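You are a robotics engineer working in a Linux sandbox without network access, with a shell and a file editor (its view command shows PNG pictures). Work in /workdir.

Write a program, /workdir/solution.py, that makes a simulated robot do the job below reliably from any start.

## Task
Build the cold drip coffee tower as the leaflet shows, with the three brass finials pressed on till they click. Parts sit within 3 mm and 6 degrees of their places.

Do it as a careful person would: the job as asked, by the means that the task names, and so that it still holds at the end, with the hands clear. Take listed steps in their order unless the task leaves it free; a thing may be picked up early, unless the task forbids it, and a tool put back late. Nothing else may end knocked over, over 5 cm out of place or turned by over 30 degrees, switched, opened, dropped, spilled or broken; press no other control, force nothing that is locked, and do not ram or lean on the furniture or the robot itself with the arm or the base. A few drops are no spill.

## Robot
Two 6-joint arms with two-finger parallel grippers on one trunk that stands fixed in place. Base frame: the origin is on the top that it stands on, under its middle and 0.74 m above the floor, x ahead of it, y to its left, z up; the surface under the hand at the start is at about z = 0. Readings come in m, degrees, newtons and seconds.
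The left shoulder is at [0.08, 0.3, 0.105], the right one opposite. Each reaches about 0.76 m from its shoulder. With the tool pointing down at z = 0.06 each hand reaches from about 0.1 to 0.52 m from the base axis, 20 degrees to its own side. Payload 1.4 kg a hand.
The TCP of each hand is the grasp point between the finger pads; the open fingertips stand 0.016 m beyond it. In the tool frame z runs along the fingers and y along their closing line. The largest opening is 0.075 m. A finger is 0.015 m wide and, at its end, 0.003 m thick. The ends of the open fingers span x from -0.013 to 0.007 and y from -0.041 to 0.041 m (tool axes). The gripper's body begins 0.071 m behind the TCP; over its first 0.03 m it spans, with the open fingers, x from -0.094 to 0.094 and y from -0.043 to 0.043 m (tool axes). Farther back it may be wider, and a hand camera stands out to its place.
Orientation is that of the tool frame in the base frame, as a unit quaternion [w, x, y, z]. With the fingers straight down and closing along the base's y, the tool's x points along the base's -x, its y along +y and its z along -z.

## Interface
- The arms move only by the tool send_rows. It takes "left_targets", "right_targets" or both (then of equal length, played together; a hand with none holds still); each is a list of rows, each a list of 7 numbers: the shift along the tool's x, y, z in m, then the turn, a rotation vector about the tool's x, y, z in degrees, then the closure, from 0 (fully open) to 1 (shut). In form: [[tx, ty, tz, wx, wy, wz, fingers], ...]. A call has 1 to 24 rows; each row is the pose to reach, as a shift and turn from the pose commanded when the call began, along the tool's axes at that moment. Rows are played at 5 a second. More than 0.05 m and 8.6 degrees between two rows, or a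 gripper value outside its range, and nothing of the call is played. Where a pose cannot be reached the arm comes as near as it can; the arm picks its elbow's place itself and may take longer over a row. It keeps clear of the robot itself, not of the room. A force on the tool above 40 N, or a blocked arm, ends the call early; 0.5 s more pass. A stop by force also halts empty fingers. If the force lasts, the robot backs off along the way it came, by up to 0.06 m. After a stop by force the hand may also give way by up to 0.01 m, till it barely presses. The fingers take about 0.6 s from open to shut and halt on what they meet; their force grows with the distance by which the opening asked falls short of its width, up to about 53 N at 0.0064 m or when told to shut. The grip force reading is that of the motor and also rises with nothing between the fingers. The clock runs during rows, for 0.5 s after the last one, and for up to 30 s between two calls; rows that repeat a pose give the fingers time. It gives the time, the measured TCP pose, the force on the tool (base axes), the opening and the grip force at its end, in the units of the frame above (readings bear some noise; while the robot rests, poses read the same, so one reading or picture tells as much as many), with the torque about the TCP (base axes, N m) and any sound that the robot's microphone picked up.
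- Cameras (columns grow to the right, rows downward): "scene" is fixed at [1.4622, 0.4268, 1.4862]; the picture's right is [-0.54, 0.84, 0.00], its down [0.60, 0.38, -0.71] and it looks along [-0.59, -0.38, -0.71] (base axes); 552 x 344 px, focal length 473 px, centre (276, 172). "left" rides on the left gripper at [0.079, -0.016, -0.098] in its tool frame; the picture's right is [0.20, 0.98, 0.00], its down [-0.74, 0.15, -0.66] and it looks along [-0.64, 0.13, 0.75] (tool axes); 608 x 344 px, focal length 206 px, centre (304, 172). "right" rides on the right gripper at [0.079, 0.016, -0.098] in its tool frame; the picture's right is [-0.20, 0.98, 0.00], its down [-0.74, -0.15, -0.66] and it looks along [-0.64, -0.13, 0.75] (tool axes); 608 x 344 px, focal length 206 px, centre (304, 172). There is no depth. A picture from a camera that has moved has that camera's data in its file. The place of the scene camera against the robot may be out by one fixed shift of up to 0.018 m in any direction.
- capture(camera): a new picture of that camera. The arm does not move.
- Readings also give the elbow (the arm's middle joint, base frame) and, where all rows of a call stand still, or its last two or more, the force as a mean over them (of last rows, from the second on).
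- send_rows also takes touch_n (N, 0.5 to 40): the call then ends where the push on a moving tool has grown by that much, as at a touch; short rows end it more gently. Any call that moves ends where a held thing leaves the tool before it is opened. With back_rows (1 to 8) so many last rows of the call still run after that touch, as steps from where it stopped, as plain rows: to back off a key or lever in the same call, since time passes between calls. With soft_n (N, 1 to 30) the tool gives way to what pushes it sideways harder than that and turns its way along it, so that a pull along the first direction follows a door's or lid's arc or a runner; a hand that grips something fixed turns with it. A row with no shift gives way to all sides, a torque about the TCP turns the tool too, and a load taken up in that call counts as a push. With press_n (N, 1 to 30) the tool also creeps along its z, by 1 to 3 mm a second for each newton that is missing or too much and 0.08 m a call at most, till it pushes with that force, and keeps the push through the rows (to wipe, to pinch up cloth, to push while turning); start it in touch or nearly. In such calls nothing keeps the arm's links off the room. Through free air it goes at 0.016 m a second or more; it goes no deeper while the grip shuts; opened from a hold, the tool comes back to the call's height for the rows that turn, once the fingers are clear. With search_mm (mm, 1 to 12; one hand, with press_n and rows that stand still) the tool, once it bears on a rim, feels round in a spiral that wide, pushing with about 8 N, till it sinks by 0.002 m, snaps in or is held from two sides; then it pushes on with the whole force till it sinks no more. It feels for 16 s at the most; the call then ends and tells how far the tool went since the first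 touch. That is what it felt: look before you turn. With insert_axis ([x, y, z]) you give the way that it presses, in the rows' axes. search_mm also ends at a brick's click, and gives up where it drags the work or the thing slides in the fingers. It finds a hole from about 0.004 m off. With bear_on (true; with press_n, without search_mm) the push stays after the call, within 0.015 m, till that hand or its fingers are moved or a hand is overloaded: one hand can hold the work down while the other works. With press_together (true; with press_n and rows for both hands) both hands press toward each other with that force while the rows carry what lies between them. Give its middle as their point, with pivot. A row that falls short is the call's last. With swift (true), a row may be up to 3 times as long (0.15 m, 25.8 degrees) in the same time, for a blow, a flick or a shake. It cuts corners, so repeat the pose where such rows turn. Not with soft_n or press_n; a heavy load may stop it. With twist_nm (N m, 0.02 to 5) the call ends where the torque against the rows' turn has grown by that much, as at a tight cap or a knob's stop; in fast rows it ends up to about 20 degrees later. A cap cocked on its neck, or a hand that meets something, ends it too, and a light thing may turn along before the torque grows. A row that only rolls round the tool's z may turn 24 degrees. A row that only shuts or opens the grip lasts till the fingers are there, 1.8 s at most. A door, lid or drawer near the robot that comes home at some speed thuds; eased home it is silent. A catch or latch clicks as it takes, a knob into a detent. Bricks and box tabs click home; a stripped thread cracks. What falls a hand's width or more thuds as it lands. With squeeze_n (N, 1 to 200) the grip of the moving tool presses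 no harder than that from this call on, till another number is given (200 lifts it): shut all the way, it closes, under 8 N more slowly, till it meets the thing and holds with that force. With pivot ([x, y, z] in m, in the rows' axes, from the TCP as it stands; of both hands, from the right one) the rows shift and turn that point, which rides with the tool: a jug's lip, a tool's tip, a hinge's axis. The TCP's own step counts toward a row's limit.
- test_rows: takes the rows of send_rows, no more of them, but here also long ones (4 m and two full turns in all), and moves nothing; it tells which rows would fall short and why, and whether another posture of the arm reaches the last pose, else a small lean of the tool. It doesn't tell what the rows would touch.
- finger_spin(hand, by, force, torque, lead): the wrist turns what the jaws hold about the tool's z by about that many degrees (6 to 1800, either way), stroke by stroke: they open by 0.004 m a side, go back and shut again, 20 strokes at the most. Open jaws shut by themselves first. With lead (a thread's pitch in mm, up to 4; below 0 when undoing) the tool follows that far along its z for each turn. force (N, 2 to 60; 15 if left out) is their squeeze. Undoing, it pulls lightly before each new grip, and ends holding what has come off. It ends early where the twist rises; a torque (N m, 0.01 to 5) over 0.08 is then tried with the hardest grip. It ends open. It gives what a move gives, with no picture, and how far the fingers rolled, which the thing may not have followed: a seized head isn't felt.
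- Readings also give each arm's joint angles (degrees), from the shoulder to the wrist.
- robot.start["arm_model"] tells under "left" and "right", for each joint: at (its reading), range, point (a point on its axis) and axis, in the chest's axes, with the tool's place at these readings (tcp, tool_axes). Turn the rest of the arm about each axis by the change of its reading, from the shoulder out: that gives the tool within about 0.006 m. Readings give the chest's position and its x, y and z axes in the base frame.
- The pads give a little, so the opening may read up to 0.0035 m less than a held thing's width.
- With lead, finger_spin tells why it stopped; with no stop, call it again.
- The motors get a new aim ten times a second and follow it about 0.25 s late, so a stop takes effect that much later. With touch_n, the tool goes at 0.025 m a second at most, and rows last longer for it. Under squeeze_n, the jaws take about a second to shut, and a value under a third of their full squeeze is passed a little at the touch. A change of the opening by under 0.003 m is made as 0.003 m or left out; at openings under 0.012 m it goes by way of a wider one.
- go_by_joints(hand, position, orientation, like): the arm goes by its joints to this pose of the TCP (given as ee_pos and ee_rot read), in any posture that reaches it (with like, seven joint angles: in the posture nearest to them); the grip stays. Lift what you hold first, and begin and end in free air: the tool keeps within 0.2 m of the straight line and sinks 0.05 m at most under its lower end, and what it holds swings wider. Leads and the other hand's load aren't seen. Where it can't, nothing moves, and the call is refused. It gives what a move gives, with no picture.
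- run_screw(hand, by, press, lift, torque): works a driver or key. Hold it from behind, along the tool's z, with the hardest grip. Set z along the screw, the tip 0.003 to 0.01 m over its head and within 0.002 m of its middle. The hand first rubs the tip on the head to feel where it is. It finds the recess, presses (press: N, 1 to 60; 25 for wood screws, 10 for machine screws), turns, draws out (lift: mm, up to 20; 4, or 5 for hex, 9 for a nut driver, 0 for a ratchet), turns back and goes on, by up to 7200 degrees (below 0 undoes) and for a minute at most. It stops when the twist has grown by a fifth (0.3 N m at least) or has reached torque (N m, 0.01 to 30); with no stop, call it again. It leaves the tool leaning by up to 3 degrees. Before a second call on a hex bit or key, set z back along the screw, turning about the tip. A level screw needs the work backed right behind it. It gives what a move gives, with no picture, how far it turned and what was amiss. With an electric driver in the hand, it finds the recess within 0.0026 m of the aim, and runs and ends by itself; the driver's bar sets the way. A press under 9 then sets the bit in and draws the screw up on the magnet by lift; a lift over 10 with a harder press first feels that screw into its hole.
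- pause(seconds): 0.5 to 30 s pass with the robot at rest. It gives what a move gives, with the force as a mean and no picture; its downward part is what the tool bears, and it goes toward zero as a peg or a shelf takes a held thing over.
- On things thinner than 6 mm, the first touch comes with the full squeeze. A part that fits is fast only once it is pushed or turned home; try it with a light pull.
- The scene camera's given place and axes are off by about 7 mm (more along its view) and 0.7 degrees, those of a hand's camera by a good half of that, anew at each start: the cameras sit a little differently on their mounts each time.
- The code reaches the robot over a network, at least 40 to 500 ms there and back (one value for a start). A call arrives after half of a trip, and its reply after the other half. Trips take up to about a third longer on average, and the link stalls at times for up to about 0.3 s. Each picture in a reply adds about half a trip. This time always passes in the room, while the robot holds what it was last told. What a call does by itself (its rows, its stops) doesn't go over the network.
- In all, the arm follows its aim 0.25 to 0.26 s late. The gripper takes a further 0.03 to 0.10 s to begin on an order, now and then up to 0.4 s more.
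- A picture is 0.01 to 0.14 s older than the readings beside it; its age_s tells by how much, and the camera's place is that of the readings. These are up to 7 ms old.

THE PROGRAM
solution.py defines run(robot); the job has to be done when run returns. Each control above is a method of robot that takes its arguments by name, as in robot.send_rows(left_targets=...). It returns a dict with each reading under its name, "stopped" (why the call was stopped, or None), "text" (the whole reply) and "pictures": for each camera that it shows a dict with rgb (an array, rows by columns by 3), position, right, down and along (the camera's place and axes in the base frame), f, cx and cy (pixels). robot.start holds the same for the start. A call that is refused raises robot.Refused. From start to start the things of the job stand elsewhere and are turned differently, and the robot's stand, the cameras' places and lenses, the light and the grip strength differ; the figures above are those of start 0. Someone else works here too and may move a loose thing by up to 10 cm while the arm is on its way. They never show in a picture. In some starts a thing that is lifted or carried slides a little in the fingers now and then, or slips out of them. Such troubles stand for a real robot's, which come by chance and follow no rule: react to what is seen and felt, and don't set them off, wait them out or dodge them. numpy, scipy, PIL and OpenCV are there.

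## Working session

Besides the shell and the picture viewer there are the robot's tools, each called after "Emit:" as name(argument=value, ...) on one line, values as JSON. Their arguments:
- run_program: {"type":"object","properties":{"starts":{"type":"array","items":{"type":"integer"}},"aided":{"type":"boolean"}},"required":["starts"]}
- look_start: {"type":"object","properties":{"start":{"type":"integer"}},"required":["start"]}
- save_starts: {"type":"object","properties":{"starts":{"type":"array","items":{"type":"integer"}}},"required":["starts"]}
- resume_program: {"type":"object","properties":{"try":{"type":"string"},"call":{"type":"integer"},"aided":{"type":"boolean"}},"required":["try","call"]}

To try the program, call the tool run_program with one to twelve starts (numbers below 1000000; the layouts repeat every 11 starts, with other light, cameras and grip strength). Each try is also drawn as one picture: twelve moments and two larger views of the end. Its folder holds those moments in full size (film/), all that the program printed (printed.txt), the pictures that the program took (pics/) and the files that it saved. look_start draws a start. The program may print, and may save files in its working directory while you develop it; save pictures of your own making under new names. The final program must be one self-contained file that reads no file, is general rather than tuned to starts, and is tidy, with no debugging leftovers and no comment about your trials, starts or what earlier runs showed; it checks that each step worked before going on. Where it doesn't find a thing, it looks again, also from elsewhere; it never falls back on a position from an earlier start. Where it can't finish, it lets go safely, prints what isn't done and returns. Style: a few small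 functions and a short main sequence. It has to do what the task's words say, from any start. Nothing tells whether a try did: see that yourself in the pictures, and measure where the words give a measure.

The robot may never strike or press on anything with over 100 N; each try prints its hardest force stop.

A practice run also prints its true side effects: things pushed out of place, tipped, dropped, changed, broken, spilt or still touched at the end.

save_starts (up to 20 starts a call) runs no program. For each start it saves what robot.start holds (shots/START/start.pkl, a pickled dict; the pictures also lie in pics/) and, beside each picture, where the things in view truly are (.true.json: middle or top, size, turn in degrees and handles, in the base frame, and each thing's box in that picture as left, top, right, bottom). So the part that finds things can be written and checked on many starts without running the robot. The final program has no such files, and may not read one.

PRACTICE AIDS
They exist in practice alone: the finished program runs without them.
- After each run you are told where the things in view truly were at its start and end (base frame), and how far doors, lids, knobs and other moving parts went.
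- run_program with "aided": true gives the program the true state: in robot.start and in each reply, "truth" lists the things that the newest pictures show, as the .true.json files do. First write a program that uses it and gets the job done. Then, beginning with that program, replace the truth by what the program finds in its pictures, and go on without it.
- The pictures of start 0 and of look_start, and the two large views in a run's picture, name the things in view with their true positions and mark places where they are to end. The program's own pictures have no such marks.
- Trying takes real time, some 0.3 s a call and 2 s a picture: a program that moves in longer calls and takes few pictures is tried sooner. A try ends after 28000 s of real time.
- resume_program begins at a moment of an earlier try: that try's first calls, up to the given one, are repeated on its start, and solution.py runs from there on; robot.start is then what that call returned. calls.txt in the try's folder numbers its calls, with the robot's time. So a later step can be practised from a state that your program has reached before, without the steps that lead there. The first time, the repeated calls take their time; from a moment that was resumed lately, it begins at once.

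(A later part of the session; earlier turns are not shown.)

```bash
cd /workdir; cat src/p8_skills.py
```

```text
# ---------------------------------------------------------------- picking

# In millimetres: the grasp's offset from the part's axis, the height of the fingertips on the part,
# the width held and the opening to come and go with; then the tool's tilts to choose from, and how far
# the pads keep back so that a finger in a round hole bears on both its edges.
Grip = collections.namedtuple('Grip', 'offset tips width opening tilts back', defaults=[0])
GRIPS = {
    'base': Grip(-51.6, 19.5, 19, 36, (0, 10)),
    'drip dish': Grip(40, 6.5, 1.5, 22, (10, 20, 0)),
    'carafe': Grip(0, 77, 46, 70, (20, 30, 10)),
    'funnel': Grip(0, 10, 52, 75, (20, 10, 30, 0)),
    'pale post': Grip(0, 100, 18, 38, (25, 32, 40, 50)),
    'shelf': Grip(-37.2, 2, 35.5, 49, (25, 30, 35, 40, 43), 2.2),
    'coffee cylinder': Grip(0, 70, 56, 75, (35, 45, 55)),
    'filter': Grip(0, 50, 12, 24, (36, 40, 44)),
    'spreader': Grip(0, 7, 56, 75, (35, 40, 45)),
    'dark post': Grip(0, 70, 18, 38, (35, 42, 50, 60)),
    'finial': Grip(0, 5, 23.5, 38, (55, 52, 48)),
    'globe': Grip(0, 84, 48, 72, (58, 54, 64)),
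    'lid': Grip(0, 7, 54, 75, (52, 50, 47)),
    'needle': Grip(0, 106, 20, 38, (80, 85, 76)),
}
PAD = 0.009  # from the TCP to the middle of the pads
SLIDE = np.r_[0.0025, 0, 0.0025, 0, 0.06, 0]  # the spread of a slide, in the tool's axes
LIFT = 0.015  # how far the hand and its load keep over a part as they come and go


def grasp(kind, side, tilt):
    """The tool's frame in the part's."""
    grip = GRIPS[kind]
    height = (grip.tips + 7 * np.cos(np.radians(tilt)) + 6.3 * np.sin(np.radians(tilt))) * MM
    return shift(grip.offset * MM, -np.sign(side) * grip.back * MM, height) @ pointing(side, tilt) @ shift(z=-PAD)


def holds(kind, pose):
    """The holds to choose from on a part that stands or lies in this pose, the handiest first.

    On a fallen part the last ones have the hand the other way round, or on a finial's two ends,
    and serve only to lay it down better.
    """
    grip, sides = GRIPS[kind], (90, -90)[:1 + bool(GRIPS[kind].offset)]
    if lean(pose) < 30:
        return [grasp(kind, side, tilt) for tilt in (*grip.tilts, 15, 2) for side in sides]
    ends = [shift(*SHAPES[kind].middle) @ turn('x', side) @ shift(z=-PAD) for side in (90, -90) if kind == 'finial']
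    found = [grasp(kind, side, tilt) @ turn('z', roll) for side in sides
             for roll, tilts in ((0, (55, 62, 70, 80, 85, 90)), (180, (90, 130, 140))) for tilt in tilts]
    return [hold @ shift(z=-0.002) for hold in found + ends]


def clearance(kind, pose):
    """How far the open fingers must rise to be clear of a part in this pose."""
    return (carry(pose, SHAPES[kind].corners) - carry(pose, [[0, 0, GRIPS[kind].tips * MM]]))[:, 2].max() + 0.004


def open_space(scene, arm, kind, *touched):
    """The room as an arm meets it with its fingers opened for a part."""
    return Space(scene, arm, touched, [(jaws(GRIPS[kind].opening * MM), np.eye(4))])


def hover_height(kind):
    """How far a part keeps over its seat's mouth until it is seen not to have slid askew."""
    return LIFT + 0.005 + SHAPES[kind].high @ [0.25, 0, 0.08]


def easiest(space, kind, pose, hold, depth=0.01, mouth=None):
    """How easily a part in this pose is reached with this hold, there and straight above, and in which spin.

    Up to the depth the tool should keep its tilt, and its camera should see the mouth, if there is one.
    """
    heights = np.array([0, depth + 0.004, max(depth + hover_height(kind), clearance(kind, pose) + LIFT)])
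    upright = shift(z=heights) @ (pose @ spins(kind))[:, None] @ hold
    tools = space.arm.relieved(upright, upright)
    tipped = np.degrees(norm((tools - upright)[:, 1, :3, 2], axis=1))
    strain = np.nan_to_num(norm((space.arm.reach(tools[:, 0])[:, 4:] - [90, 0]) / 90, axis=1))
    ease = np.minimum(space.ease(tools), 1.2 - tipped / 5) * (1 - 0.1 * strain)
    if mouth is not None:
        cameras = space.arm.camera_at(tools[:, 1])
        for number in np.flatnonzero(ease > 0):
            seen = (off_centre(cameras[number, None], mouth)[0] < 1.1
                    and space.open_view(cameras[number, :3, 3], mouth, 0.01, space.touched))
            ease[number] *= 1 if seen else 0.7
    return ease.max(), spins(kind)[ease.argmax()]


def easiest_at(scene, seat, hold):
    space = open_space(scene, scene.arms['right'], seat.kind, seat.holder)
    ease, spin = easiest(space, seat.kind, seat.pose, hold, seat.depth, seat.mouth)
    return ease * (abs(hold[2, 1]) < 0.7), spin


def takings(scene, arm, parts, seat):
    """The ways for an arm to take one of the parts, each with its merit, which is small unless it suits the seat."""
    first = seat.kind == 'shelf' and min(parts, key=lambda part: norm(part.pose[:2, 3] - SHOULDER))
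    for rank, hold in enumerate(holds(seat.kind, parts[0].pose)):
        placing = easiest_at(scene, seat, hold)[0] if arm.hand == 'right' else 0
        for part in parts:
            picking, spin = easiest(open_space(scene, arm, part.kind, part, part.parent), part.kind, part.pose, hold)
            ease = min(1.5 * picking, placing) * (1 - 0.04 * rank / (1 + bool(GRIPS[part.kind].offset)))
            if picking > 0:
                yield max(ease, 0) + 0.05 * picking + (part is first and ease > 0.3), arm, part, spin, hold, 180 - lean(hold), picking, placing


def choose(scene, parts, seat):
    """Settles which arm works, and returns the part to take and the hold on it."""
    options = [*takings(scene, scene.arms['right'], parts, seat)]
    if all(option[0] < 0.045 for option in options):
        options += takings(scene, scene.arms['left'], parts, seat)
    if not options:
        parts[0].root.lose()
        raise Trouble(f'there is no way to hold the {seat.kind}')
    _, scene.worker, part, spin, hold, *info = max(options, key=lambda option: option[0])
    say('choose', seat.kind, np.array(info), part.pose[:3, 3], round(lean(part.pose)), *['LEFT'] * (scene.worker.hand == 'left'))
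    part.rest = part.rest @ spin
    return part, hold


def follow_slide(scene, views, part):
    """Tries whether the held part has clearly slid along the jaws' faces, and raises if that has tipped it."""
    before, trials = scene.belief.mean[part.slot].copy(), []
    weights = np.sqrt([len(view.contour(part)[0]) + 1 for view in views])
    for angle in (None, 0, -9, 9, -18, 18, -27, 27):
        with scene.belief.trial():
            if angle is not None:
                scene.belief.mean[part.slot][4] += np.radians(angle)
                part.loosen(SLIDE)
            shares = np.nan_to_num([view.fit(part, need=0.3) for view in views], nan=0.5)
            twist = scene.belief.mean[part.slot] - before
        tipped = abs(twist[4]) > np.radians(7)
        handicap = (1 + tipped) * (angle is not None) / norm(weights)
        trials.append((np.average(shares, weights=weights) - handicap, twist, tipped))
        if angle is None and shares.min() > 0.68:
            break
    merit, twist, tipped = max(trials, key=lambda trial: trial[0])
    say('slide?', np.round([trial[0] for trial in trials], 2), np.degrees(twist[4]).round(1)) if merit > trials[0][0] or tipped else None
    if merit > 0.35 and (tipped or merit > trials[0][0]):
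        scene.belief.mean[part.slot] += twist
        part.loosen(SLIDE)
        if tipped:
            raise Trouble(f'the {part.kind} has slid in the fingers')


def observe(scene, thing, arms=(), need=0.45, part=None):
    """Takes pictures and fits a thing, then the part in or just out of the hand, then whatever else is near.

    The plainest piece of what the thing is built into goes first, so that the rest is sought close by. The working
    hand's camera judges the part's distance poorly, so that is left to the other as far as it looks from the side.
    Returns the best share found of the outline of each thing in sight.
    """
    worker, views, shares = scene.worker, [look(scene, arm) for arm in arms or [scene.worker]], {}
    near = [other for other in scene.things
            if other.known and other is not part and norm(other.pose[:3, 3] - thing.pose[:3, 3]) < 0.22]
    pile, leaders = [other for other in near if other.root is thing.root], {}

    def fit(view, other, need):
        share = view.fit(other, need)
        if share >= shares.get(other, 0):
            shares[other] = share
        DEV.setdefault('shares', {})[view.arm.hand, other] = share  # DEV

    for view in views:
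        view.fit(view.arm.fingers)
        leaders[view] = max(pile, key=lambda other: (view.contour(other)[3] != GLASS).sum())
        for other in dict.fromkeys([leaders[view], thing]):
            fit(view, other, need if other in (thing, thing.root) else 0.55)
        if view.arm is not worker:
            view.fit(worker.fingers, need=0.6)
    if worker.load and len(views) > 1:
        follow_slide(scene, views, worker.load)
    for view in views:
        if part:
            own, other = (unit(part.middle - arm.camera.pose[:3, 3]) for arm in (worker, view.arm))
            part.loosen_along(0.002 * own * (1 - (own @ other) ** 2) * (len(view.contour(part)[0]) >= 5))
            fit(view, part, 0.35)
        for other in near:
            if other not in (leaders[view], thing):
                fit(view, other, 0.65)
    return shares


def take_hold(scene, part, hold):
    """Brings the open fingers down round a part, checking on the way that it is there, and shuts them."""
    arm, grip, top = scene.worker, GRIPS[part.kind], clearance(part.kind, part.pose)
    above = shift(z=top + LIFT) @ part.pose @ hold
    set_jaws(scene, arm, grip.opening * MM)
    travel(scene, arm, arm.reach(arm.relieved(above, above)))
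    part.root.loosen(spread(5, 0, 0, 2.5) if part.root.kind == 'rack' else spread(2, 0, 0, 1))
    sure = 0.3 if scene.failures > 3 else 0.4 if part.hints or part.root.hints or part.kind == 'needle' else 0.52
    for heights, need in (((top + LIFT, top / 2 + 0.003), sure), ((top / 2, 0), 0.25)):
        part.loosen(spread(1.5 if part.root is part else 0.7, 0, 0, 0))
        shares = observe(scene, part, need=max(need, 0.4))
        say('pick', np.round([shares.get(part.root, np.nan), shares.get(part, np.nan)], 2), (to_twist(inv(part.pose) @ arm.pose @ inv(hold)) * 1000).round(1))
        if shares.get(part, 1) < need or part.root.kind == 'rack' and shares.get(part.root, 1) < 0.35:
            (part if part.built or shares.get(part.root, 0) > 0.5 else part.root).lose()
            raise Trouble(f'the {part.kind} is not where it was')
        for height, within in zip(heights, (0.005, 0.0012 + heights[1] / 4)):
            rest = settle(scene, arm, arm.fingers, shift(z=height) @ part.pose @ hold, within)
            if rest > within + 0.006:
                raise Trouble(f'the hand does not get to the {part.kind}')
    if rest > within:
        push(scene, arm, part.middle, np.zeros(3))
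    set_jaws(scene, arm, 0)
    say('closed', arm.opening, (to_twist(inv(part.pose) @ arm.pose @ inv(hold)) * 1000).round(1))
    if abs(arm.opening - grip.width * MM) > min(0.005, grip.width * MM * 0.3 + 0.0025) or arm.opening < 0.0008:
        let_go(scene, part)
        part.lose()
        raise Trouble(f'the fingers have missed the {part.kind}')


def let_go(scene, part):
    """Opens the fingers and lifts them clear of the part."""
    arm = scene.worker
    arm.load = None
    set_jaws(scene, arm, GRIPS[part.kind].opening * MM)
    settle(scene, arm, arm.fingers, shift(z=clearance(part.kind, part.pose) + LIFT) @ arm.pose, 0.004, 0.006)


def withdraw(scene):
    """Lifts the working hand straight up until its load, or else its fingers, are clear of everything."""
    arm, rises = scene.worker, np.arange(0.01, 0.125, 0.004)
    thing = arm.load or arm.fingers
    clear = scene.gap(thing, shift(z=rises) @ thing.pose) > 0.008
    goal = shift(z=rises[clear.argmax()] + 0.01) @ arm.pose
    glide(scene, arm, arm.relieved(goal, goal), 0.004)


def draw_out(scene, needle):
    """Rights the needle in its narrow hole and lifts it. While it binds and holds the hand back, rocks it."""
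    arm, (x, y, z) = scene.worker, needle.pose[:3, 3]
    upright = turn('z', np.degrees(np.arctan2(needle.pose[1, 0], needle.pose[0, 0])))
    settle(scene, arm, needle, shift(x, y, z) @ upright, 0.001)
    glide(scene, arm, shift(z=0.035) @ arm.pose, 0.004)
    for heading in range(0, 420, 60):
        say('rise', round(1000 * (needle.pose[2, 3] - z), 1), round(lean(needle.pose), 1), arm.reply['right_ft_force'])
        if needle.pose[2, 3] > z + 0.02:
            return
        rocked = shift(x, y, needle.pose[2, 3]) @ turn('z', heading) @ turn('x', 3.5) @ turn('z', -heading) @ upright
        glide(scene, arm, rocked @ inv(needle.pose) @ arm.pose, 0.003)
    settle(scene, arm, needle, shift(x, y, z) @ upright, 0.002)
    let_go(scene, needle)
    needle.lose()
    raise Trouble('the needle does not come out of its hole')


def pick(scene, part, hold):
    """Lifts a part. The jaws centre it between them and leave it as it is along their faces."""
    arm, pad = scene.worker, shift(z=PAD)
    take_hold(scene, part, hold)
    off = to_twist(inv(arm.pose @ pad) @ part.pose @ hold @ pad) * [1, 0, 1, 0, 1, 0]
    arm.load, arm.width, part.hints = part, arm.opening, [part.pose]
    pivot = arm.pose @ pad
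    part.put(arm.fingers, pivot @ from_twist(off) @ inv(hold @ pad), spread(1.5, 1.5, 1.5, 1.5), pivot)
    if part.kind == 'needle' and lean(part.pose) < 15:
        draw_out(scene, part)
    withdraw(scene)
    shares = observe(scene, part)
    say('lifted', arm.opening, round(shares.get(part, -1), 2), (scene.belief.mean[part.slot] * 1000).round(1))


def free_place(scene, part, seat):
    """A free place to lay the held part, where it lay or among the others; if possible one that suits its seat."""
    space, builder = (open_space(scene, arm, part.kind) for arm in (scene.worker, scene.arms['right']))
    hold, options = inv(part.pose) @ scene.worker.pose, []
    spots = np.r_[RANDOM.dirichlet([0.5] * 3, 300)[:, None] @ RANDOM.choice(scene.ground, (300, 3)),
                  RANDOM.normal(part.hints[0][:2, 3], 0.005, (60, 1, 2))][:, 0]
    for rest in rests(part.kind):
        wanted = [other for other in holds(part.kind, rest)
                  if seat.holder.known and easiest_at(scene, seat, other)[0] > 0.1]
        poses = shift(*spots.T) @ turn('z', RANDOM.uniform(0, 360, len(spots))) @ rest
        gaps = np.minimum(scene.gap(part, poses), RANDOM.uniform(0.025, 0.026, len(spots)))
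        for number in np.argsort(-gaps)[:min(200 // len(rests(part.kind)), sum(gaps > 0.008))]:
            ease, spin = easiest(space, part.kind, shift(z=0.006) @ poses[number], hold)
            if ease > 0.2:
                onward = max([easiest(builder, part.kind, poses[number], other)[0] for other in wanted], default=0)
                options.append((min(ease, 0.7) + 2 * np.clip(onward, 0, 0.9) + 20 * gaps[number] - lean(rest) / 360,
                                poses[number] @ spin))
    if not options:
        raise Trouble(f'there is no place to lay the {part.kind}')
    say('free place', len(options), max(options, key=lambda option: option[0])[0])
    return max(options, key=lambda option: option[0])[1]


def set_down(scene, seat, back=False):
    """Lays the held part on a free place on the table, or puts it back where it was taken from."""
    arm, part = scene.worker, scene.worker.load
    pose = part.hints[0] if back else free_place(scene, part, seat)
    above = shift(z=hover_height(part.kind) + 0.014 * back) @ pose
    travel(scene, arm, arm.reach(arm.relieved(above @ inv(part.pose) @ arm.pose, above)))
    observe(scene, part)
    settle(scene, arm, part, shift(z=0.006) @ pose, 0.003)
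    glide(scene, arm, shift(z=-0.011) @ arm.pose, 0.003)
    push(scene, arm, part.middle, np.zeros(3))
    part.put(scene.belief, pose, spread(6, 0, 0, 5), shift(*part.middle))
    let_go(scene, part)
    shares = observe(scene, part)
    say('laid', shares.get(part), part.pose[:3, 3], lean(part.pose))


# ---------------------------------------------------------------- placing

PECKS = [0, 0, *(0.0016 * np.exp(2j * np.pi * np.arange(5) / 5)), *(0.003 * np.exp(2j * np.pi * np.arange(0.5, 6) / 6))]


def misfit(part, seat):
    """The part's foot in the seat's frame."""
    return (inv(seat.pose) @ part.pose)[:3, 3]


def watch(scene, part, seat, spin, across):
    """Brings the left camera, if it can, to where it sees the seat's mouth and is out of the right arm's way."""
    arm, watcher, expected = scene.worker, scene.arms['left'], []
    if watcher.opening > 0.02:
        set_jaws(scene, watcher, 0.012)
    for height in (0, max(clearance(part.kind, seat.pose) + LIFT, seat.depth + hover_height(part.kind))):
        tool = shift(z=height) @ seat.pose @ spin @ inv(part.pose) @ arm.pose
        real = arm.physical(arm.reach(arm.relieved(tool, tool)))
        expected += arm.bodies(real, [(jaws(GRIPS[part.kind].opening * MM), np.eye(4))])[1:]
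    space, distance = Space(scene, watcher, expected=expected), min(0.14 + part.shape.radius, 0.19)
    with contextlib.suppress(Unreachable):
        posture = viewpoint(space, seat.mouth, distance, 28, across, part.shape.high[0] + 0.01, [part, seat.holder])
        travel(scene, watcher, posture)


def inspect(scene, part, seat, tag=''):
    """Looks at a part and its holder with both hands' cameras."""
    DEV['shares'] = {}  # DEV
    shares, right = observe(scene, seat.holder, scene.arms.values(), part=part), scene.worker
    rel = adjoint(inv(shift(*seat.mouth))) @ (part.jacobian - seat.holder.jacobian)
    say(tag, np.round([DEV['shares'].get((h, t), np.nan) for h in MIRROR for t in (seat.holder, part)], 2), (misfit(part, seat) * 1000).round(1), round(lean(inv(seat.pose) @ part.pose), 1), 'sd', (1000 * np.sqrt(np.diag(rel @ scene.belief.cov @ rel.T))[:3]).round(1), 'lag', (right.command - right.joints).round(1))
    return shares


def doubt(part, seat):
    """The level direction in which the part's foot is least surely known against its seat, times that spread."""
    effect = (adjoint(inv(shift(*part.pose[:3, 3]))) @ (part.jacobian - seat.holder.jacobian))[:2]
    variance, axes = np.linalg.eigh(effect @ part.belief.cov @ effect.T)
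    return axes[:, 1] * np.sqrt(variance[1])


def hover(scene, part, seat, spin):
    """Carries the part over its seat and measures both afresh, since either may have shifted on the way."""
    arm, above = scene.worker, seat.pose @ shift(z=seat.depth + hover_height(part.kind)) @ spin
    travel(scene, arm, arm.reach(arm.relieved(above @ inv(part.pose) @ arm.pose, above)))
    watch(scene, part, seat, spin, seat.mouth - arm.camera.pose[:3, 3])
    part.loosen(spread(2.5, 2.5, 2, 2))
    part.loosen_along(0.004 * part.pose[:3, 2] * ('post' in part.kind))
    tower = [thing for thing in scene.things if thing.built and thing.known]
    for thing in tower:
        thing.loosen(spread(0.3, 0.1, 0.1, 0.2))
    shares = inspect(scene, part, seat, 'hover')
    if shares.get(seat.holder, 0) < 0.35:
        seat.holder.loosen(spread(2, 1, 1, 1))
        if max([shares[thing] for thing in tower if thing in shares], default=1) < 0.45:
            seat.holder.root.lose()
        raise Trouble(f'the {seat.holder.kind} is not where it was')
    fallen = [post for post in scene.every('pale post', 'dark post')
              if post.parent is seat.holder and shares.get(post, 1) < 0.25]
    if fallen and part.kind == 'shelf':
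        set_down(scene, seat)
        for post in fallen:
            post.built = None
            post.lose()
        raise Trouble('a post is missing')


def lower(scene, part, seat, aim):
    """Lowers the part into its seat, a deep one in stages; returns whether it got there."""
    arm = scene.worker
    for height in [*np.arange(seat.depth - 0.011, 0.01, -0.03), 0]:
        goal = seat.pose @ shift(z=height - 0.0015) @ aim
        glide(scene, arm, arm.relieved(goal @ inv(part.pose) @ arm.pose, goal), 0.003)
        part.loosen(spread(0.5, 0.5, 0.5, 0.5))
        seat.holder.loosen(spread(1.5 if seat.holder.kind == 'carafe' else 0.3, 0, 0, 0))
        inspect(scene, part, seat, 'down')
        if not seat.holds(part, height):
            return False
    return True


def insert(scene, part, seat, spin):
    """Lines the part up over its seat and lowers it; where it lands on the rim, tries again a little to one side."""
    arm, drift = scene.worker, np.zeros(2)
    for attempt, peck in enumerate(PECKS):
        aim = shift(*np.array([peck.real, peck.imag]) - drift) @ spin
        if attempt == 1:
            watch(scene, part, seat, spin, seat.mouth - scene.arms['left'].camera.pose[:3, 3])
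        for _ in range(3):
            settle(scene, arm, part, seat.pose @ shift(z=seat.depth + 0.004) @ aim, 0.0008)
            shares = inspect(scene, part, seat, 'near')
            if norm(doubt(part, seat)) > 0.0011:
                watch(scene, part, seat, spin, doubt(part, seat))
                shares = inspect(scene, part, seat, 'near2')
            if norm(misfit(part, seat)[:2] - aim[:2, 3]) < 0.0009 or shares.get(part, 1) < 0.3:
                break
        if shares.get(part, 1) < 0.3:
            break
        start = misfit(part, seat)[:2]
        if lower(scene, part, seat, aim):
            return
        drift += (np.clip(misfit(part, seat)[:2] - start, -0.003, 0.003) - drift) / 2
        push(scene, arm, part.pose[:3, 3], np.zeros(3))
        settle(scene, arm, part, shift(z=0.005) @ part.pose, 0.002)
    withdraw(scene)
    set_down(scene, seat)
    part.lose()
    raise Trouble(f'the {part.kind} does not go in')


def centre(scene, part, seat):
    """Shifts the carafe, which has play in its dish, onto the tower's axis: by its neck or by the funnel in it."""
    arm, stack = scene.worker, [part] + [seat.holder] * (part.kind == 'funnel')
    for _ in range(6):
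        off = seat.holder.root.pose[:2, 3] - np.mean([thing.pose[:2, 3] for thing in stack], axis=0)
        say('centre', (off * 1000).round(1))
        if norm(off) < 0.001:
            break
        glide(scene, arm, shift(*off) @ arm.pose)
        stack[-1].loosen(spread(1, 0, 0.3, 0))
        inspect(scene, part, seat, 'centred')


def release(scene, part, seat):
    """Lets go of a part in its seat and makes sure that it stays down and upright."""
    part.put(seat.holder, seat.pose, spread(1.2, 2, 1.5, 1))
    let_go(scene, part)
    if inspect(scene, part, seat, 'after').get(part, 0) < 0.45:
        part.lose()
    if not part.known or not seat.holds(part, 0.001) or lean(part.pose) > 5:
        raise Trouble(f'the {part.kind} is not in its place')
    if part.kind != 'finial':
        scene.belief.measure(np.eye(len(scene.belief.mean))[part.slot][2:5] * [[1], [0.06], [0.06]],
                             -scene.belief.mean[part.slot][2:5] * [1, 0.06, 0.06], 0.0005)


def place(scene, part, seat):
    """Puts the held part in its seat. If the hold does not allow it, lays it down to be taken anew."""
    ease, spin = easiest_at(scene, seat, inv(part.pose) @ scene.worker.pose)
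    if ease <= 0 or scene.worker.hand == 'left':
        set_down(scene, seat)
        raise Trouble(f'the {part.kind} needs another hold')
    hover(scene, part, seat, spin)
    insert(scene, part, seat, spin)
    if part.kind in ('carafe', 'funnel'):
        centre(scene, part, seat)
    release(scene, part, seat)


def pressing_hold(scene, part):
    """The hold on a seated finial that leaves the wrist the most room to press."""
    arm, space, options = scene.worker, open_space(scene, scene.worker, part.kind, part, part.parent), []
    for tilt, spin in itertools.product(range(50, 76, 5), turn('z', np.arange(0, 360, 5))):
        tool = part.pose @ spin @ grasp(part.kind, 0, tilt)
        joints = arm.reach(tool)
        if arm.headroom(joints).min() > 5:
            give = yielding(arm, joints, part.pose[:3, 3], [0, 0, -1])[3]
            force = (LIMITS[1, 3] - arm.reading_for(joints)[3]) / give
            ease = space.ease(np.array([[tool, shift(z=clearance(part.kind, part.pose) + LIFT) @ tool]]))[0]
            if ease > 0:
                merit = min(force / 24, 1) + 0.4 * min(ease, 0.7) - 0.001 * (tilt + abs(joints[4] - 90))
                options.append((merit, inv(part.pose) @ tool, tilt, force, ease))
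    if not options:
        raise Trouble('there is no way to press the finial')
    say('pressing', np.array(max(options, key=lambda option: option[0])[2:]))
    return max(options, key=lambda option: option[0])[1]


def press_home(scene, part):
    """Takes a seated finial anew and presses it straight down, harder and harder, until it clicks."""
    arm, clicks = scene.worker, scene.clicks
    if not part.known:
        raise Trouble('the finial is not on its post')
    take_hold(scene, part, pressing_hold(scene, part))
    for force in (5, 10, 14, 17, 20, 23, 26):
        reply = push(scene, arm, part.pose[:3, 3], [0, 0, -force])
        say('press', force, reply['right_ft_force'], (arm.pose[:3, 3] * 1000).round(1), arm.command.round(1), (arm.command - arm.joints).round(1))
        if scene.clicks > clicks:
            break
    for force in (force / 2, 2, 0):
        push(scene, arm, part.pose[:3, 3], [0, 0, -force])
    let_go(scene, part)
    if scene.clicks == clicks:
        raise Trouble('the finial has not clicked')
```

View /workdir/runs/046_start82/film.png

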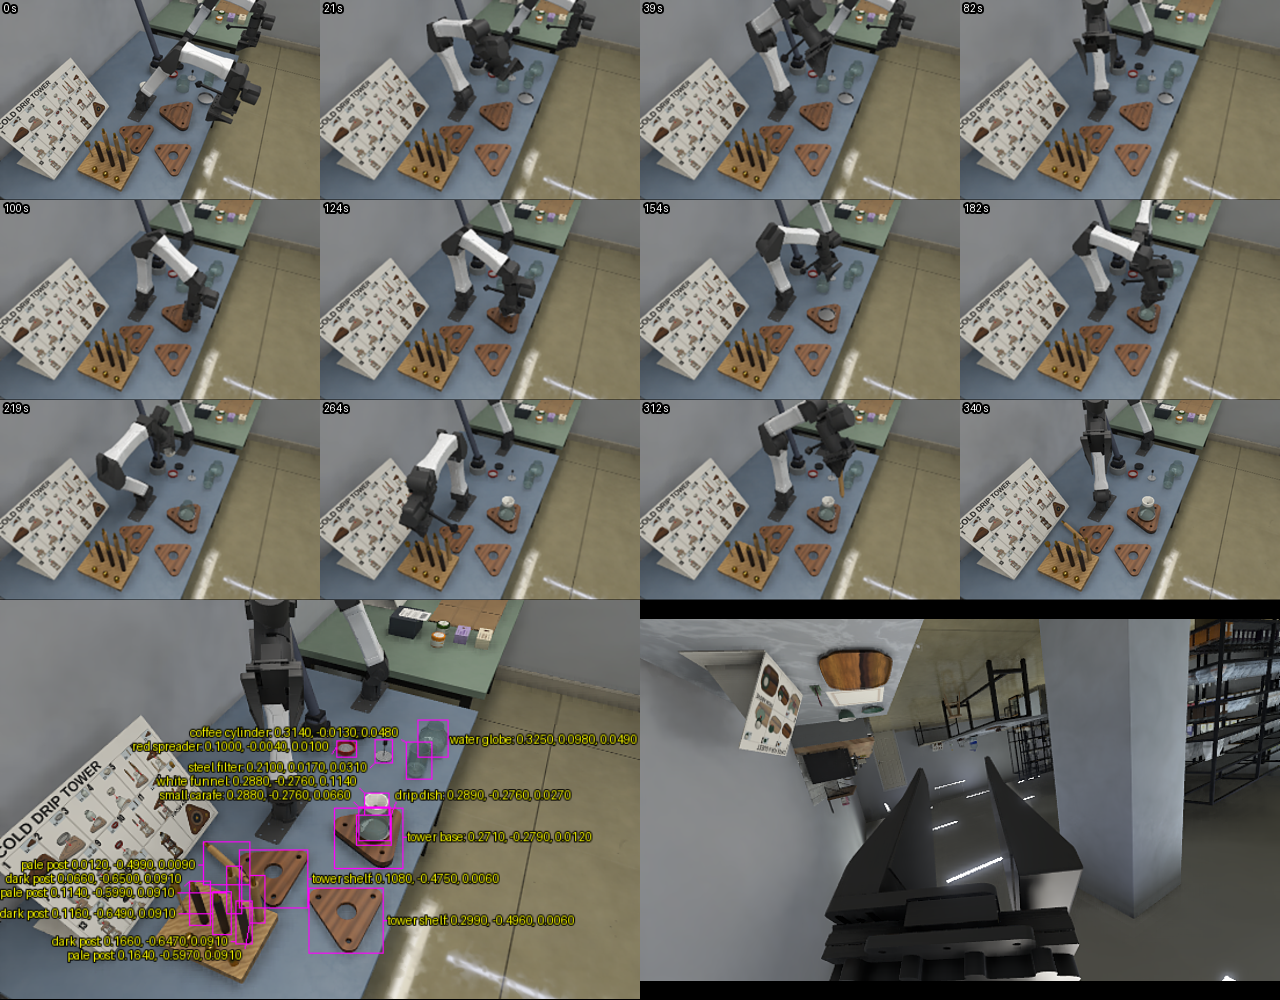

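```bash
cd /workdir; cat runs/046_start82/calls.txt | tail -20; cat runs/046_start82/printed.txt | tail; ls runs/046_start82/pics | tail
```

```text
183 307.1 s send_rows
184 307.9 s send_rows
185 309.5 s send_rows
186 310.2 s send_rows
187 312.0 s send_rows
188 315.0 s send_rows
189 320.6 s send_rows
190 322.8 s send_rows
191 322.9 s capture
192 324.9 s send_rows
193 325.7 s send_rows
194 326.5 s send_rows
195 327.9 s send_rows
196 329.0 s send_rows
197 330.2 s send_rows
198 333.8 s send_rows
199 333.8 s capture
200 339.1 s send_rows
201 339.9 s send_rows
202 339.9 s capture
pale post 1: test refusal
pale post 1: test refusal
pale post 1: test refusal
pale post 1: test refusal
pale post 1: test refusal
pale post 1: test refusal
pale post 1: test refusal
laying down: there is no place to lay the pale post
undone ['pale post 1', 'pale post 2', 'pale post 3', 'lower shelf', 'coffee cylinder', 'filter', 'spreader', 'dark post 1', 'dark post 2', 'dark post 3', 'upper shelf', 'finial 1', 'finial 2', 'finial 3', 'globe', 'lid', 'needle']
cpu 6 real 127
200_right.json
200_right.png
201_left.json
201_left.png
223_right.json
223_right.png
232_right.json
232_right.png
235_scene.json
235_scene.png
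```

```bash
cd /workdir; cat src/p3_belief.py src/p5_scene.py
```

```text
# ---------------------------------------------------------------- what is believed

class Belief:
    """Mean and covariance of everything that is estimated. As a parent of things it stands for the room."""

    def __init__(self, size=250):
        self.mean, self.cov, self.used = np.zeros(size), np.zeros((size, size)), 0
        self.pose, self.jacobian = np.eye(4), np.zeros((6, size))

    def claim(self, sigma):
        slot = slice(self.used, self.used + len(sigma))
        self.used = slot.stop
        self.forget(slot, sigma)
        return slot

    def forget(self, slot, sigma, keep=0.0):
        """Keeps a share of the entries' values and lets them relax toward the given spread."""
        keep = keep + np.zeros(len(sigma))
        self.mean[slot] *= keep
        self.cov[slot] *= keep[:, None]
        self.cov[:, slot] *= keep
        self.loosen(slot, sigma * np.sqrt(1 - keep ** 2))

    def loosen(self, slot, sigma):
        self.cov[slot, slot] += np.diag(np.square(sigma))

    @contextlib.contextmanager
    def trial(self):
        """What is learnt within is dropped afterwards."""
        mean, cov = self.mean.copy(), self.cov.copy()
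        yield
        self.mean, self.cov = mean, cov

    def measure(self, effect, miss, sigma):
        gain = self.cov @ effect.T @ inv(effect @ self.cov @ effect.T + np.eye(len(miss)) * sigma ** 2)
        self.mean, self.cov = self.mean + gain @ miss, self.cov - gain @ effect @ self.cov


class Thing:
    """A rigid thing that rides on its parent, off by an estimated twist. It has no parent until it is found."""

    def __init__(self, belief, kind):
        self.belief, self.kind, self.shape = belief, kind, SHAPES.get(kind)
        self.slot, self.parent, self.built = belief.claim(np.zeros(6)), None, None
        self.hints = []  # poses that it has had before it was taken or lost

    def put(self, parent, pose, sigma, pivot=None):
        """Starts the estimate afresh. The spread is taken about the pivot, an upright frame by default."""
        pivot = shift(*pose[:3, 3]) if pivot is None else pivot
        self.parent, self.pivot, self.rest = parent, inv(parent.pose) @ pivot, inv(pivot) @ pose
        self.belief.forget(self.slot, sigma)

    def loosen(self, sigma):
        self.belief.loosen(self.slot, sigma)

    def loosen_along(self, step):
        step = np.r_[step @ (self.parent.pose @ self.pivot)[:3, :3], 0, 0, 0]
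        self.belief.cov[self.slot, self.slot] += np.outer(step, step)

    def lose(self):
        self.hints, self.parent = [self.pose] + self.hints[-1:], None

    @property
    def root(self):
        return self.parent.root if isinstance(self.parent, Thing) else self

    @property
    def known(self):
        return self.root.parent is not None

    @property
    def anchor(self):
        return self.parent.pose @ self.pivot @ from_twist(self.belief.mean[self.slot])

    @property
    def pose(self):
        """Where it is or, while it is lost, where it was last."""
        return self.anchor @ self.rest if self.parent else self.hints[0]

    @property
    def middle(self):
        return carry(self.pose, self.shape.middle[None])[0]

    @property
    def jacobian(self):
        """The thing's twist about the origin for a change in each entry of the belief."""
        jacobian, axes = self.parent.jacobian.copy(), self.parent.pose @ self.pivot
        axes[:3, 3] = self.anchor[:3, 3]
        jacobian[:, self.slot] = adjoint(axes)
        return jacobian


class Mast:
    """The bearer of the fixed camera."""
    RANGE = 3.0

    def __init__(self, belief, picture):
        self.camera, self.lens, self.table_colour = Thing(belief, 'camera'), belief.claim([0.009, 1.0, 1.0]), None
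        pose = np.r_[np.transpose([picture[key] for key in ('right', 'down', 'along', 'position')]), [[0, 0, 0, 1]]]
        self.camera.put(belief, pose, spread(11, 11, 0.5, 0.5))


class Arm:
    """An arm whose tool is truly off its readings: as if each joint had a fixed error, a sag and some play,
    and the stand were shifted so as to make up for these in the starting posture."""
    RANGE = 0.45  # up to here its camera is trusted in a search
    OFFSET = np.array([0, 0, 0.5, 2.5, 0, 0])
    FIXED = np.r_[0.5, 0.8, 1.0, 2.8, 0.8, 1.6,  0, 0.1, 0.2, 0.5, 1.0, 0.1,  0, 0.3, 0, 0.1, 0.5, 0.3]
    PLAY = np.array([0.35, 0.3, 0.25, 0.3, 0.45, 0.45])
    MOUNT = shift(0.079, 0.016, -0.098) @ turn('z', 101.54) @ turn('x', -41.03)

    def __init__(self, belief, hand, reply):
        self.belief, self.hand, self.joints, self.cached = belief, hand, None, (None, None)
        self.errors = belief.claim(np.r_[self.FIXED, self.PLAY])
        self.stand = belief.claim(spread(20, 12, 0.6, 0))
        self.lens = belief.claim([0.009, 1.0, 1.0])
        self.camera, self.fingers = Thing(belief, 'camera'), Thing(belief, 'fingers')
        self.read(reply)
        belief.measure((adjoint(shift(*-self.pose[:3, 3])) @ self.jacobian)[:3],
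                       (forward(hand, self.joints)[6] - self.pose)[:3, 3], 0.002)
        self.camera.put(self, self.pose @ MIRROR[hand] @ self.MOUNT @ np.diag([MIRROR[hand][1, 1], 1, 1, 1]),
                        spread(3.5, 3.5, 0.4, 0.4))
        self.fingers.put(self, self.pose, np.zeros(6))
        self.command, self.closure, self.way = self.joints, 0.0, np.zeros(6)
        self.table_colour, self.load = None, None

    def read(self, reply):
        joints = np.array(reply[self.hand + '_joint angles'])[[0, 1, 3, 4, 5, 6]]
        if self.joints is not None:
            travel = abs(joints - self.joints)
            self.belief.forget(slice(self.errors.stop - 6, self.errors.stop), self.PLAY,
                               np.exp(-travel / 8 - 0.06 * (travel.max() > 0.15)))
        self.joints, self.opening = joints, reply[self.hand + '_opening']
        self.reply = reply  # DEV
        self.terms, self.fingers.shape = self.error_terms(joints), jaws(round(self.opening, 4))

    def loosen(self, times):
        self.belief.loosen(self.errors, times * 0.1 * np.r_[self.FIXED, self.PLAY])
        self.belief.loosen(self.stand, times * spread(1, 0.6, 0.06, 0.03))

    def error_terms(self, joints):
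        load = gravity_torques(self.hand, joints)
        return np.hstack([np.diag(term) for term in (np.ones(6), load, np.tanh(load / 0.1), np.ones(6))])

    def reading_for(self, joints):
        """What the joints will read when they truly stand at these angles."""
        terms = self.error_terms(joints - self.true_joints + self.joints)
        terms[:, -6:] *= np.exp(-abs(joints - self.true_joints) / 8)
        return joints - self.OFFSET - terms @ self.belief.mean[self.errors]

    @property
    def true_joints(self):
        return self.joints + self.OFFSET + self.terms @ self.belief.mean[self.errors]

    @property
    def base(self):
        return shift(0.005, 0, -0.002) @ turn('y', -0.6) @ from_twist(self.belief.mean[self.stand])

    def frames(self, joints):
        base = self.base
        return [base @ frame for frame in forward(self.hand, joints)]

    def reach(self, tool):
        """True joint angles for a tool frame or a stack of them; NaN where there are none."""
        return inverse(self.hand, inv(self.base) @ tool)

    def headroom(self, joints):
        """How many degrees each joint of true postures keeps from its limits, both as read and as it really stands."""
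        readings, real = joints - self.true_joints + self.joints, self.physical(joints)
        room = [readings - LIMITS[0], LIMITS[1] - readings, real - LIMITS[0] + 2, LIMITS[1] + 2 - real]
        return np.nan_to_num(np.min(room, axis=0), nan=-90)

    def relieved(self, tools, pivots):
        """Tool frames, tipped up about pivot frames as far as the arm's reach or the wrist's limit demands."""
        for _ in range(5):
            joints = self.reach(tools)
            pitch = joints[..., 3]
            excess = np.maximum(2.5 - self.headroom(joints)[..., 3], 0) * (pitch > 0) + 5 * np.isnan(pitch)
            about = shift(*np.moveaxis(pivots[..., :3, 3], -1, 0)) @ turn('z', joints[..., 0] * MIRROR[self.hand][1, 1])
            tools = about @ turn('y', -0.55 * excess) @ inv(about) @ tools
        return tools

    @property
    def links(self):
        key = np.r_[self.true_joints, self.belief.mean[self.stand]].tobytes()
        if key != self.cached[0]:
            self.cached = key, self.frames(self.true_joints)
        return self.cached[1]

    @property
    def pose(self):
        return self.links[-1]

    @property
    def jacobian(self):
        jacobian = self.belief.jacobian.copy()
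        jacobian[:, self.errors] = np.radians(joint_twists(self.hand, self.links)) @ self.terms
        jacobian[:, self.stand] = np.eye(6)
        return jacobian

    def physical(self, joints):
        """The angles that the links really take, on the unshifted stand, to bring the tool where it is believed."""
        real = inverse(self.hand, self.frames(joints)[6])
        return np.where((abs(real - joints) < 45).all(-1, keepdims=True), real, joints)

    def bodies(self, real, carried=()):
        """Shapes and frames of the links at their real angles, and of things that ride on the tool."""
        frames = forward(self.hand, real)
        return ([(shape, frames[number] @ MIRROR[self.hand]) for number, shape in LINKS]
                + [(shape, frames[6] @ grip) for shape, grip in carried])

    def camera_at(self, tools):
        return tools @ inv(self.pose) @ self.camera.pose


# ---------------------------------------------------------------- planning

KEEP_OUT = 0.032  # the arms refuse to come closer than this to the robot's other parts
LEVER = np.array([7, 7, 6, 4, 3, 2]) * MM  # about how far a degree of each joint moves the hand
# What stands on the table, in groups that are sought together; and what stands in the rack, and where.
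INVENTORY = [['base', 'shelf', 'shelf'], ['rack', 'leaflet'], ['drip dish', 'funnel', 'filter', 'spreader', 'lid'],
             ['carafe', 'coffee cylinder', 'globe']]
STOCK = [(kind, shift(x, y, z))
         for kind, y, z in (('dark post', 0, 0.022), ('pale post', 0.05, 0.008), ('finial', -0.05, 0.022))
         for x in (-0.026, 0.024, 0.074)] + [('needle', shift(-0.074, 0, 0.004))]


class Scene:
    def __init__(self, robot):
        self.robot, self.reply, self.belief, self.site = robot, robot.start, Belief(), None
        self.ground = []  # places that are known to be on the table
        self.clicks = self.knocks = self.failures = 0
        self.arms = {hand: Arm(self.belief, hand, robot.start) for hand in MIRROR}
        self.worker = self.arms['right']  # the left arm works only to fetch what this one cannot get at
        self.mast = Mast(self.belief, robot.start['pictures']['scene'])
        self.safe_height = 0.27  # above all that may stand where it is not believed to
        self.things = [Thing(self.belief, kind) for kinds in INVENTORY for kind in kinds]
        rack, = self.every('rack')
        rack.put(self.belief, np.eye(4), np.zeros(6))
        for kind, offset in STOCK:
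            self.things.append(Thing(self.belief, kind))
            self.things[-1].put(rack, offset, spread(1.5, 1, 1, 0))
        rack.parent = None

    def stand_as(self, reply):
        for arm in self.arms.values():
            arm.read(reply)

    def every(self, *kinds):
        return [thing for thing in self.things if thing.kind in kinds]

    def gap(self, thing, poses):
        """How far a thing would keep from all others in a pose, or in each of a stack of them."""
        return np.min([other.shape.distance(carry(inv(other.pose) @ poses, thing.shape.dots)).min(-1)
                       for other in self.things if other.known and other is not thing], axis=0)

    def solids(self):
        """Owner, shape and pose of all that is known to stand in the room."""
        solids = [(thing, thing.shape, thing.pose) for thing in self.things if thing.known]
        for arm in self.arms.values():
            solids += [(arm, shape, pose) for shape, pose in arm.bodies(arm.physical(arm.true_joints))]
            solids += [(arm, STAND, MIRROR[arm.hand]), (arm.fingers, arm.fingers.shape, arm.pose)]
        return solids + [(None, POLE, np.eye(4))]


class Space:
    """The room as one arm meets it. What its tool carries may come as close as it likes to the things touched.

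    What rides on a lost thing is avoided where it was last. After repeated failures the ease is scattered,
    so that another way gets its turn.
    """

    def __init__(self, scene, arm, touched=(), carried=None, expected=()):
        held = [(thing.shape, inv(arm.pose) @ thing.pose) for thing in (arm.fingers, arm.load) if thing]
        astray = [thing for thing in scene.things if not thing.known and thing.parent and thing.root.hints]
        self.arm, self.carried, self.safe_height = arm, carried or held, 0.2 if astray else scene.safe_height
        solids = [solid for solid in scene.solids() if solid[0] not in (arm, arm.fingers, arm.load or arm)]
        solids += [(thing, thing.shape, thing.pose) for thing in astray]
        solids += [(None, shape, pose) for shape, pose in expected]
        self.owners, self.touched, self.scatter = [solid[0] for solid in solids], touched, 0.4 * (scene.failures > 1)
        self.obstacles = [(shape, inv(pose)) for _, shape, pose in solids]
        self.balls = np.array([[*carry(pose, shape.middle[None])[0], shape.radius] for _, shape, pose in solids])
        self.robot = np.array([owner not in scene.things for owner in self.owners])
        self.untouched = np.array([owner not in touched for owner in self.owners])

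    def nearest(self, shape, pose, gap, which, more=()):
        """Lowers the gap, for a stack of poses of a shape, to its distance from some of the obstacles."""
        middle = carry(pose, shape.middle[None])
        near = (norm(middle - self.balls[:, :3], axis=2) < self.balls[:, 3] + shape.radius + gap[:, None]).any(0)
        for solid, into in [*itertools.compress(self.obstacles, near & which), *more]:
            close = solid.box_distance(carry(into, middle)[:, 0]) < shape.radius + np.maximum(gap, 0)
            if close.any():
                dots = carry((into @ pose)[close], shape.dots)
                gap[close] = np.minimum(gap[close], solid.distance(dots, np.maximum(gap[close, None], 1e-6)).min(1))
        return gap

    def gaps(self, joints):
        """For a stack of postures: the gap to the nearest thing (0.03 at most), and that to the table.

        The wrist also keeps away from the shoulder's axis, where the arm would swing round.
        """
        arm, real = self.arm, self.arm.physical(joints)
        bodies = arm.bodies(real, self.carried)
        gap = np.minimum(np.minimum(overhang(real), overhang(joints)) - 0.025, 0.03)
        for shape, pose in arm.bodies(real - arm.true_joints + arm.joints, self.carried):
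            gap = self.nearest(shape, pose, gap + KEEP_OUT, self.robot) - KEEP_OUT
        own = [(STAND, MIRROR[arm.hand]), (bodies[0][0], inv(bodies[0][1]))]
        for number, (shape, pose) in enumerate(bodies):
            avoided = ~self.robot & (self.untouched | (number < len(LINKS)))
            gap = self.nearest(shape, pose, gap, avoided, own * (number > 1))
        return gap, np.min([carry(pose, shape.corners)[..., 2].min(1) for shape, pose in bodies[1:]], axis=0)

    def ease(self, tools):
        """How easily rows of tool frames are reached: 1 or more is ample, below 0 is impossible."""
        joints = self.arm.reach(tools)
        ease = np.fmin(self.arm.headroom(joints).min(-1) / 2.5, (overhang(joints) - 0.02) / 0.06).min(1)
        if (ease > 0).any():
            gap, height = self.gaps(joints[ease > 0].reshape(-1, 6))
            least = np.minimum(gap, np.where(height > 0.001, np.inf, height - 0.001)).reshape(-1, tools.shape[1]).min(1)
            ease[ease > 0] = np.minimum(ease[ease > 0], least / 0.015)
        return (np.minimum(ease, 1) + 0.1 * np.minimum(ease, 2)) * RANDOM.uniform(1 - self.scatter, 1, len(ease))

    def open_view(self, eye, target, spare, unless=()):
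        """Whether nothing but the things named stands between the eye and what lies within spare of the target."""
        line = np.linspace(eye, target + unit(eye - target) * spare, 40)
        near = (norm(line[:, None] - self.balls[:, :3], axis=2) < self.balls[:, 3]).any(0)
        near &= [owner not in unless for owner in self.owners]
        return all(solid.distance(carry(into, line)).min() > 0.004
                   for solid, into in itertools.compress(self.obstacles, near))


def off_centre(cameras, target):
    """How far a point lies from the part of the picture that the fingers leave free; 1 is that part's border."""
    right, down, ahead = np.einsum('ni,nij->jn', unit(target - cameras[:, :3, 3]), cameras[:, :3, :3])
    return np.hypot(right / 0.75, (down + 0.33) / 0.28) + 9 * (ahead < 0)


def between(start, end, step):
    return np.linspace(start, end, 2 + int(norm((end - start) * LEVER) / step))


def route(space, start, goal):
    """Postures to pass through, well clear of things and, away from the ends, above all loose parts."""
    ends = np.array([start, goal])
    (end_gaps, end_heights), end_places = space.gaps(ends), space.arm.frames(ends)[6][:, :2, 3]

    def free_part(line):
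        gap, height = space.gaps(line)
        away = norm((line[:, None] - ends) * LEVER, axis=2)
        aside = norm(space.arm.frames(line)[6][:, None, :2, 3] - end_places, axis=2)
        free = ((gap > np.minimum(0.027 * care, (end_gaps + 0.2 * care * away).min(1) - 0.001))
                & (height > np.minimum(space.safe_height, (end_heights + 0.7 * care * aside).min(1) - 0.003)))
        return line[:len(line) if free.all() else free.argmin()]

    def passable(first, last):
        line = between(first, last, 0.015)
        return len(free_part(line[1::4])) == len(line[1::4]) and len(free_part(line)) == len(line)

    for care in (1, 0.6, 0.3):
        path = [start, goal] if passable(start, goal) else grow_trees(free_part, ends)
        if path:
            break
    else:
        raise Unreachable('no free way for the arm')
    for _ in range(40 * (len(path) > 2)):
        first, last = np.sort(RANDOM.choice(len(path) - 1, 2, replace=len(path) < 3))
        cut = [path[i] + (path[i + 1] - path[i]) * np.clip(RANDOM.uniform(-0.4, 1.4), 0, 1) for i in (first, last)]
        if first < last and passable(*cut):
            path = path[:first + 1] + cut + path[last + 1:]
            path = path[:1] + [joints for before, joints in zip(path, path[1:]) if norm(joints - before) > 1e-6]
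    return path


def grow_trees(free_part, ends):
    """Grows a random tree from each end until the two meet; each node is the path that leads to it."""
    low = np.maximum(ends.min(0) - [35, 50, 60, 40, 25, 25], LIMITS[0] + 8)
    high = np.minimum(ends.max(0) + [35, 15, 25, 30, 25, 25], LIMITS[1] - 5)
    trees = [[[ends[0]]], [[ends[1]]]]
    for attempt in range(250):
        aim = RANDOM.uniform(low, high)
        for side, length in ((attempt % 2, 12), (1 - attempt % 2, None)):
            nearest = min(trees[side], key=lambda path: norm((path[-1] - aim) * LEVER))
            line = between(nearest[-1], aim, 0.015)[1:]
            reached = free_part(line[:length])
            if not len(reached):
                break
            trees[side].append(nearest + [reached[-1]])
            if length is None and len(reached) == len(line):
                return trees[0][-1] + trees[1][-1][-2::-1]
            aim = reached[-1]
    return None


def viewpoint(space, target, distance, slope, across=None, spare=0.05, unless=()):
    """A posture from which the camera sees the target from about that far and at about that slope.

    The line of sight is square to the direction across, if one is given.
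    """
    arm, found = space.arm, []
    low, high = np.array([[-120, -70, 25, -70, 28, -105], [150 if arm.hand == 'right' else 105, 70, 155, 84, 152, 105]])

    def seeing(joints):
        tools = arm.frames(joints)[6]
        cameras = arm.camera_at(tools)
        sight, astray = target - cameras[:, :3, 3], off_centre(cameras, target)
        cost = (2 * abs(np.log(norm(sight, axis=1) / distance)) + astray ** 2
                + abs(np.degrees(np.arcsin(-unit(sight)[:, 2])) - slope) / 25
                + 0.6 * norm((joints - arm.true_joints) * LEVER, axis=1))
        if across is not None:
            cost += 1.5 * (unit(sight[:, :2]) @ unit(across[:2])) ** 2
        usable = (astray < 0.9) & (np.minimum(tools[:, 2, 3], cameras[:, 2, 3] - 0.02) > space.safe_height)
        order = np.argsort(cost)
        order = order[usable[order]]
        for first in range(0, min(len(order), 900), 60):
            some = order[first:first + 60]
            gap, height = space.gaps(joints[some])
            for index in some[(gap >= 0.025) & (height > space.safe_height) & (arm.headroom(joints[some]).min(1) > 1)]:
                if space.open_view(cameras[index, :3, 3], target, spare, unless):
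                    yield joints[index]

    for scatter in (None, 14, 9, 5):
        trials = (RANDOM.choice(found, 4000) + RANDOM.normal(0, scatter, (4000, 6)) if found
                  else RANDOM.uniform(low, high, (30000, 6)))
        found = list(itertools.islice(seeing(np.clip([*found, *trials], low, high)), 12))
    if not found:
        raise Unreachable('no place to look from')
    return found[0]
```

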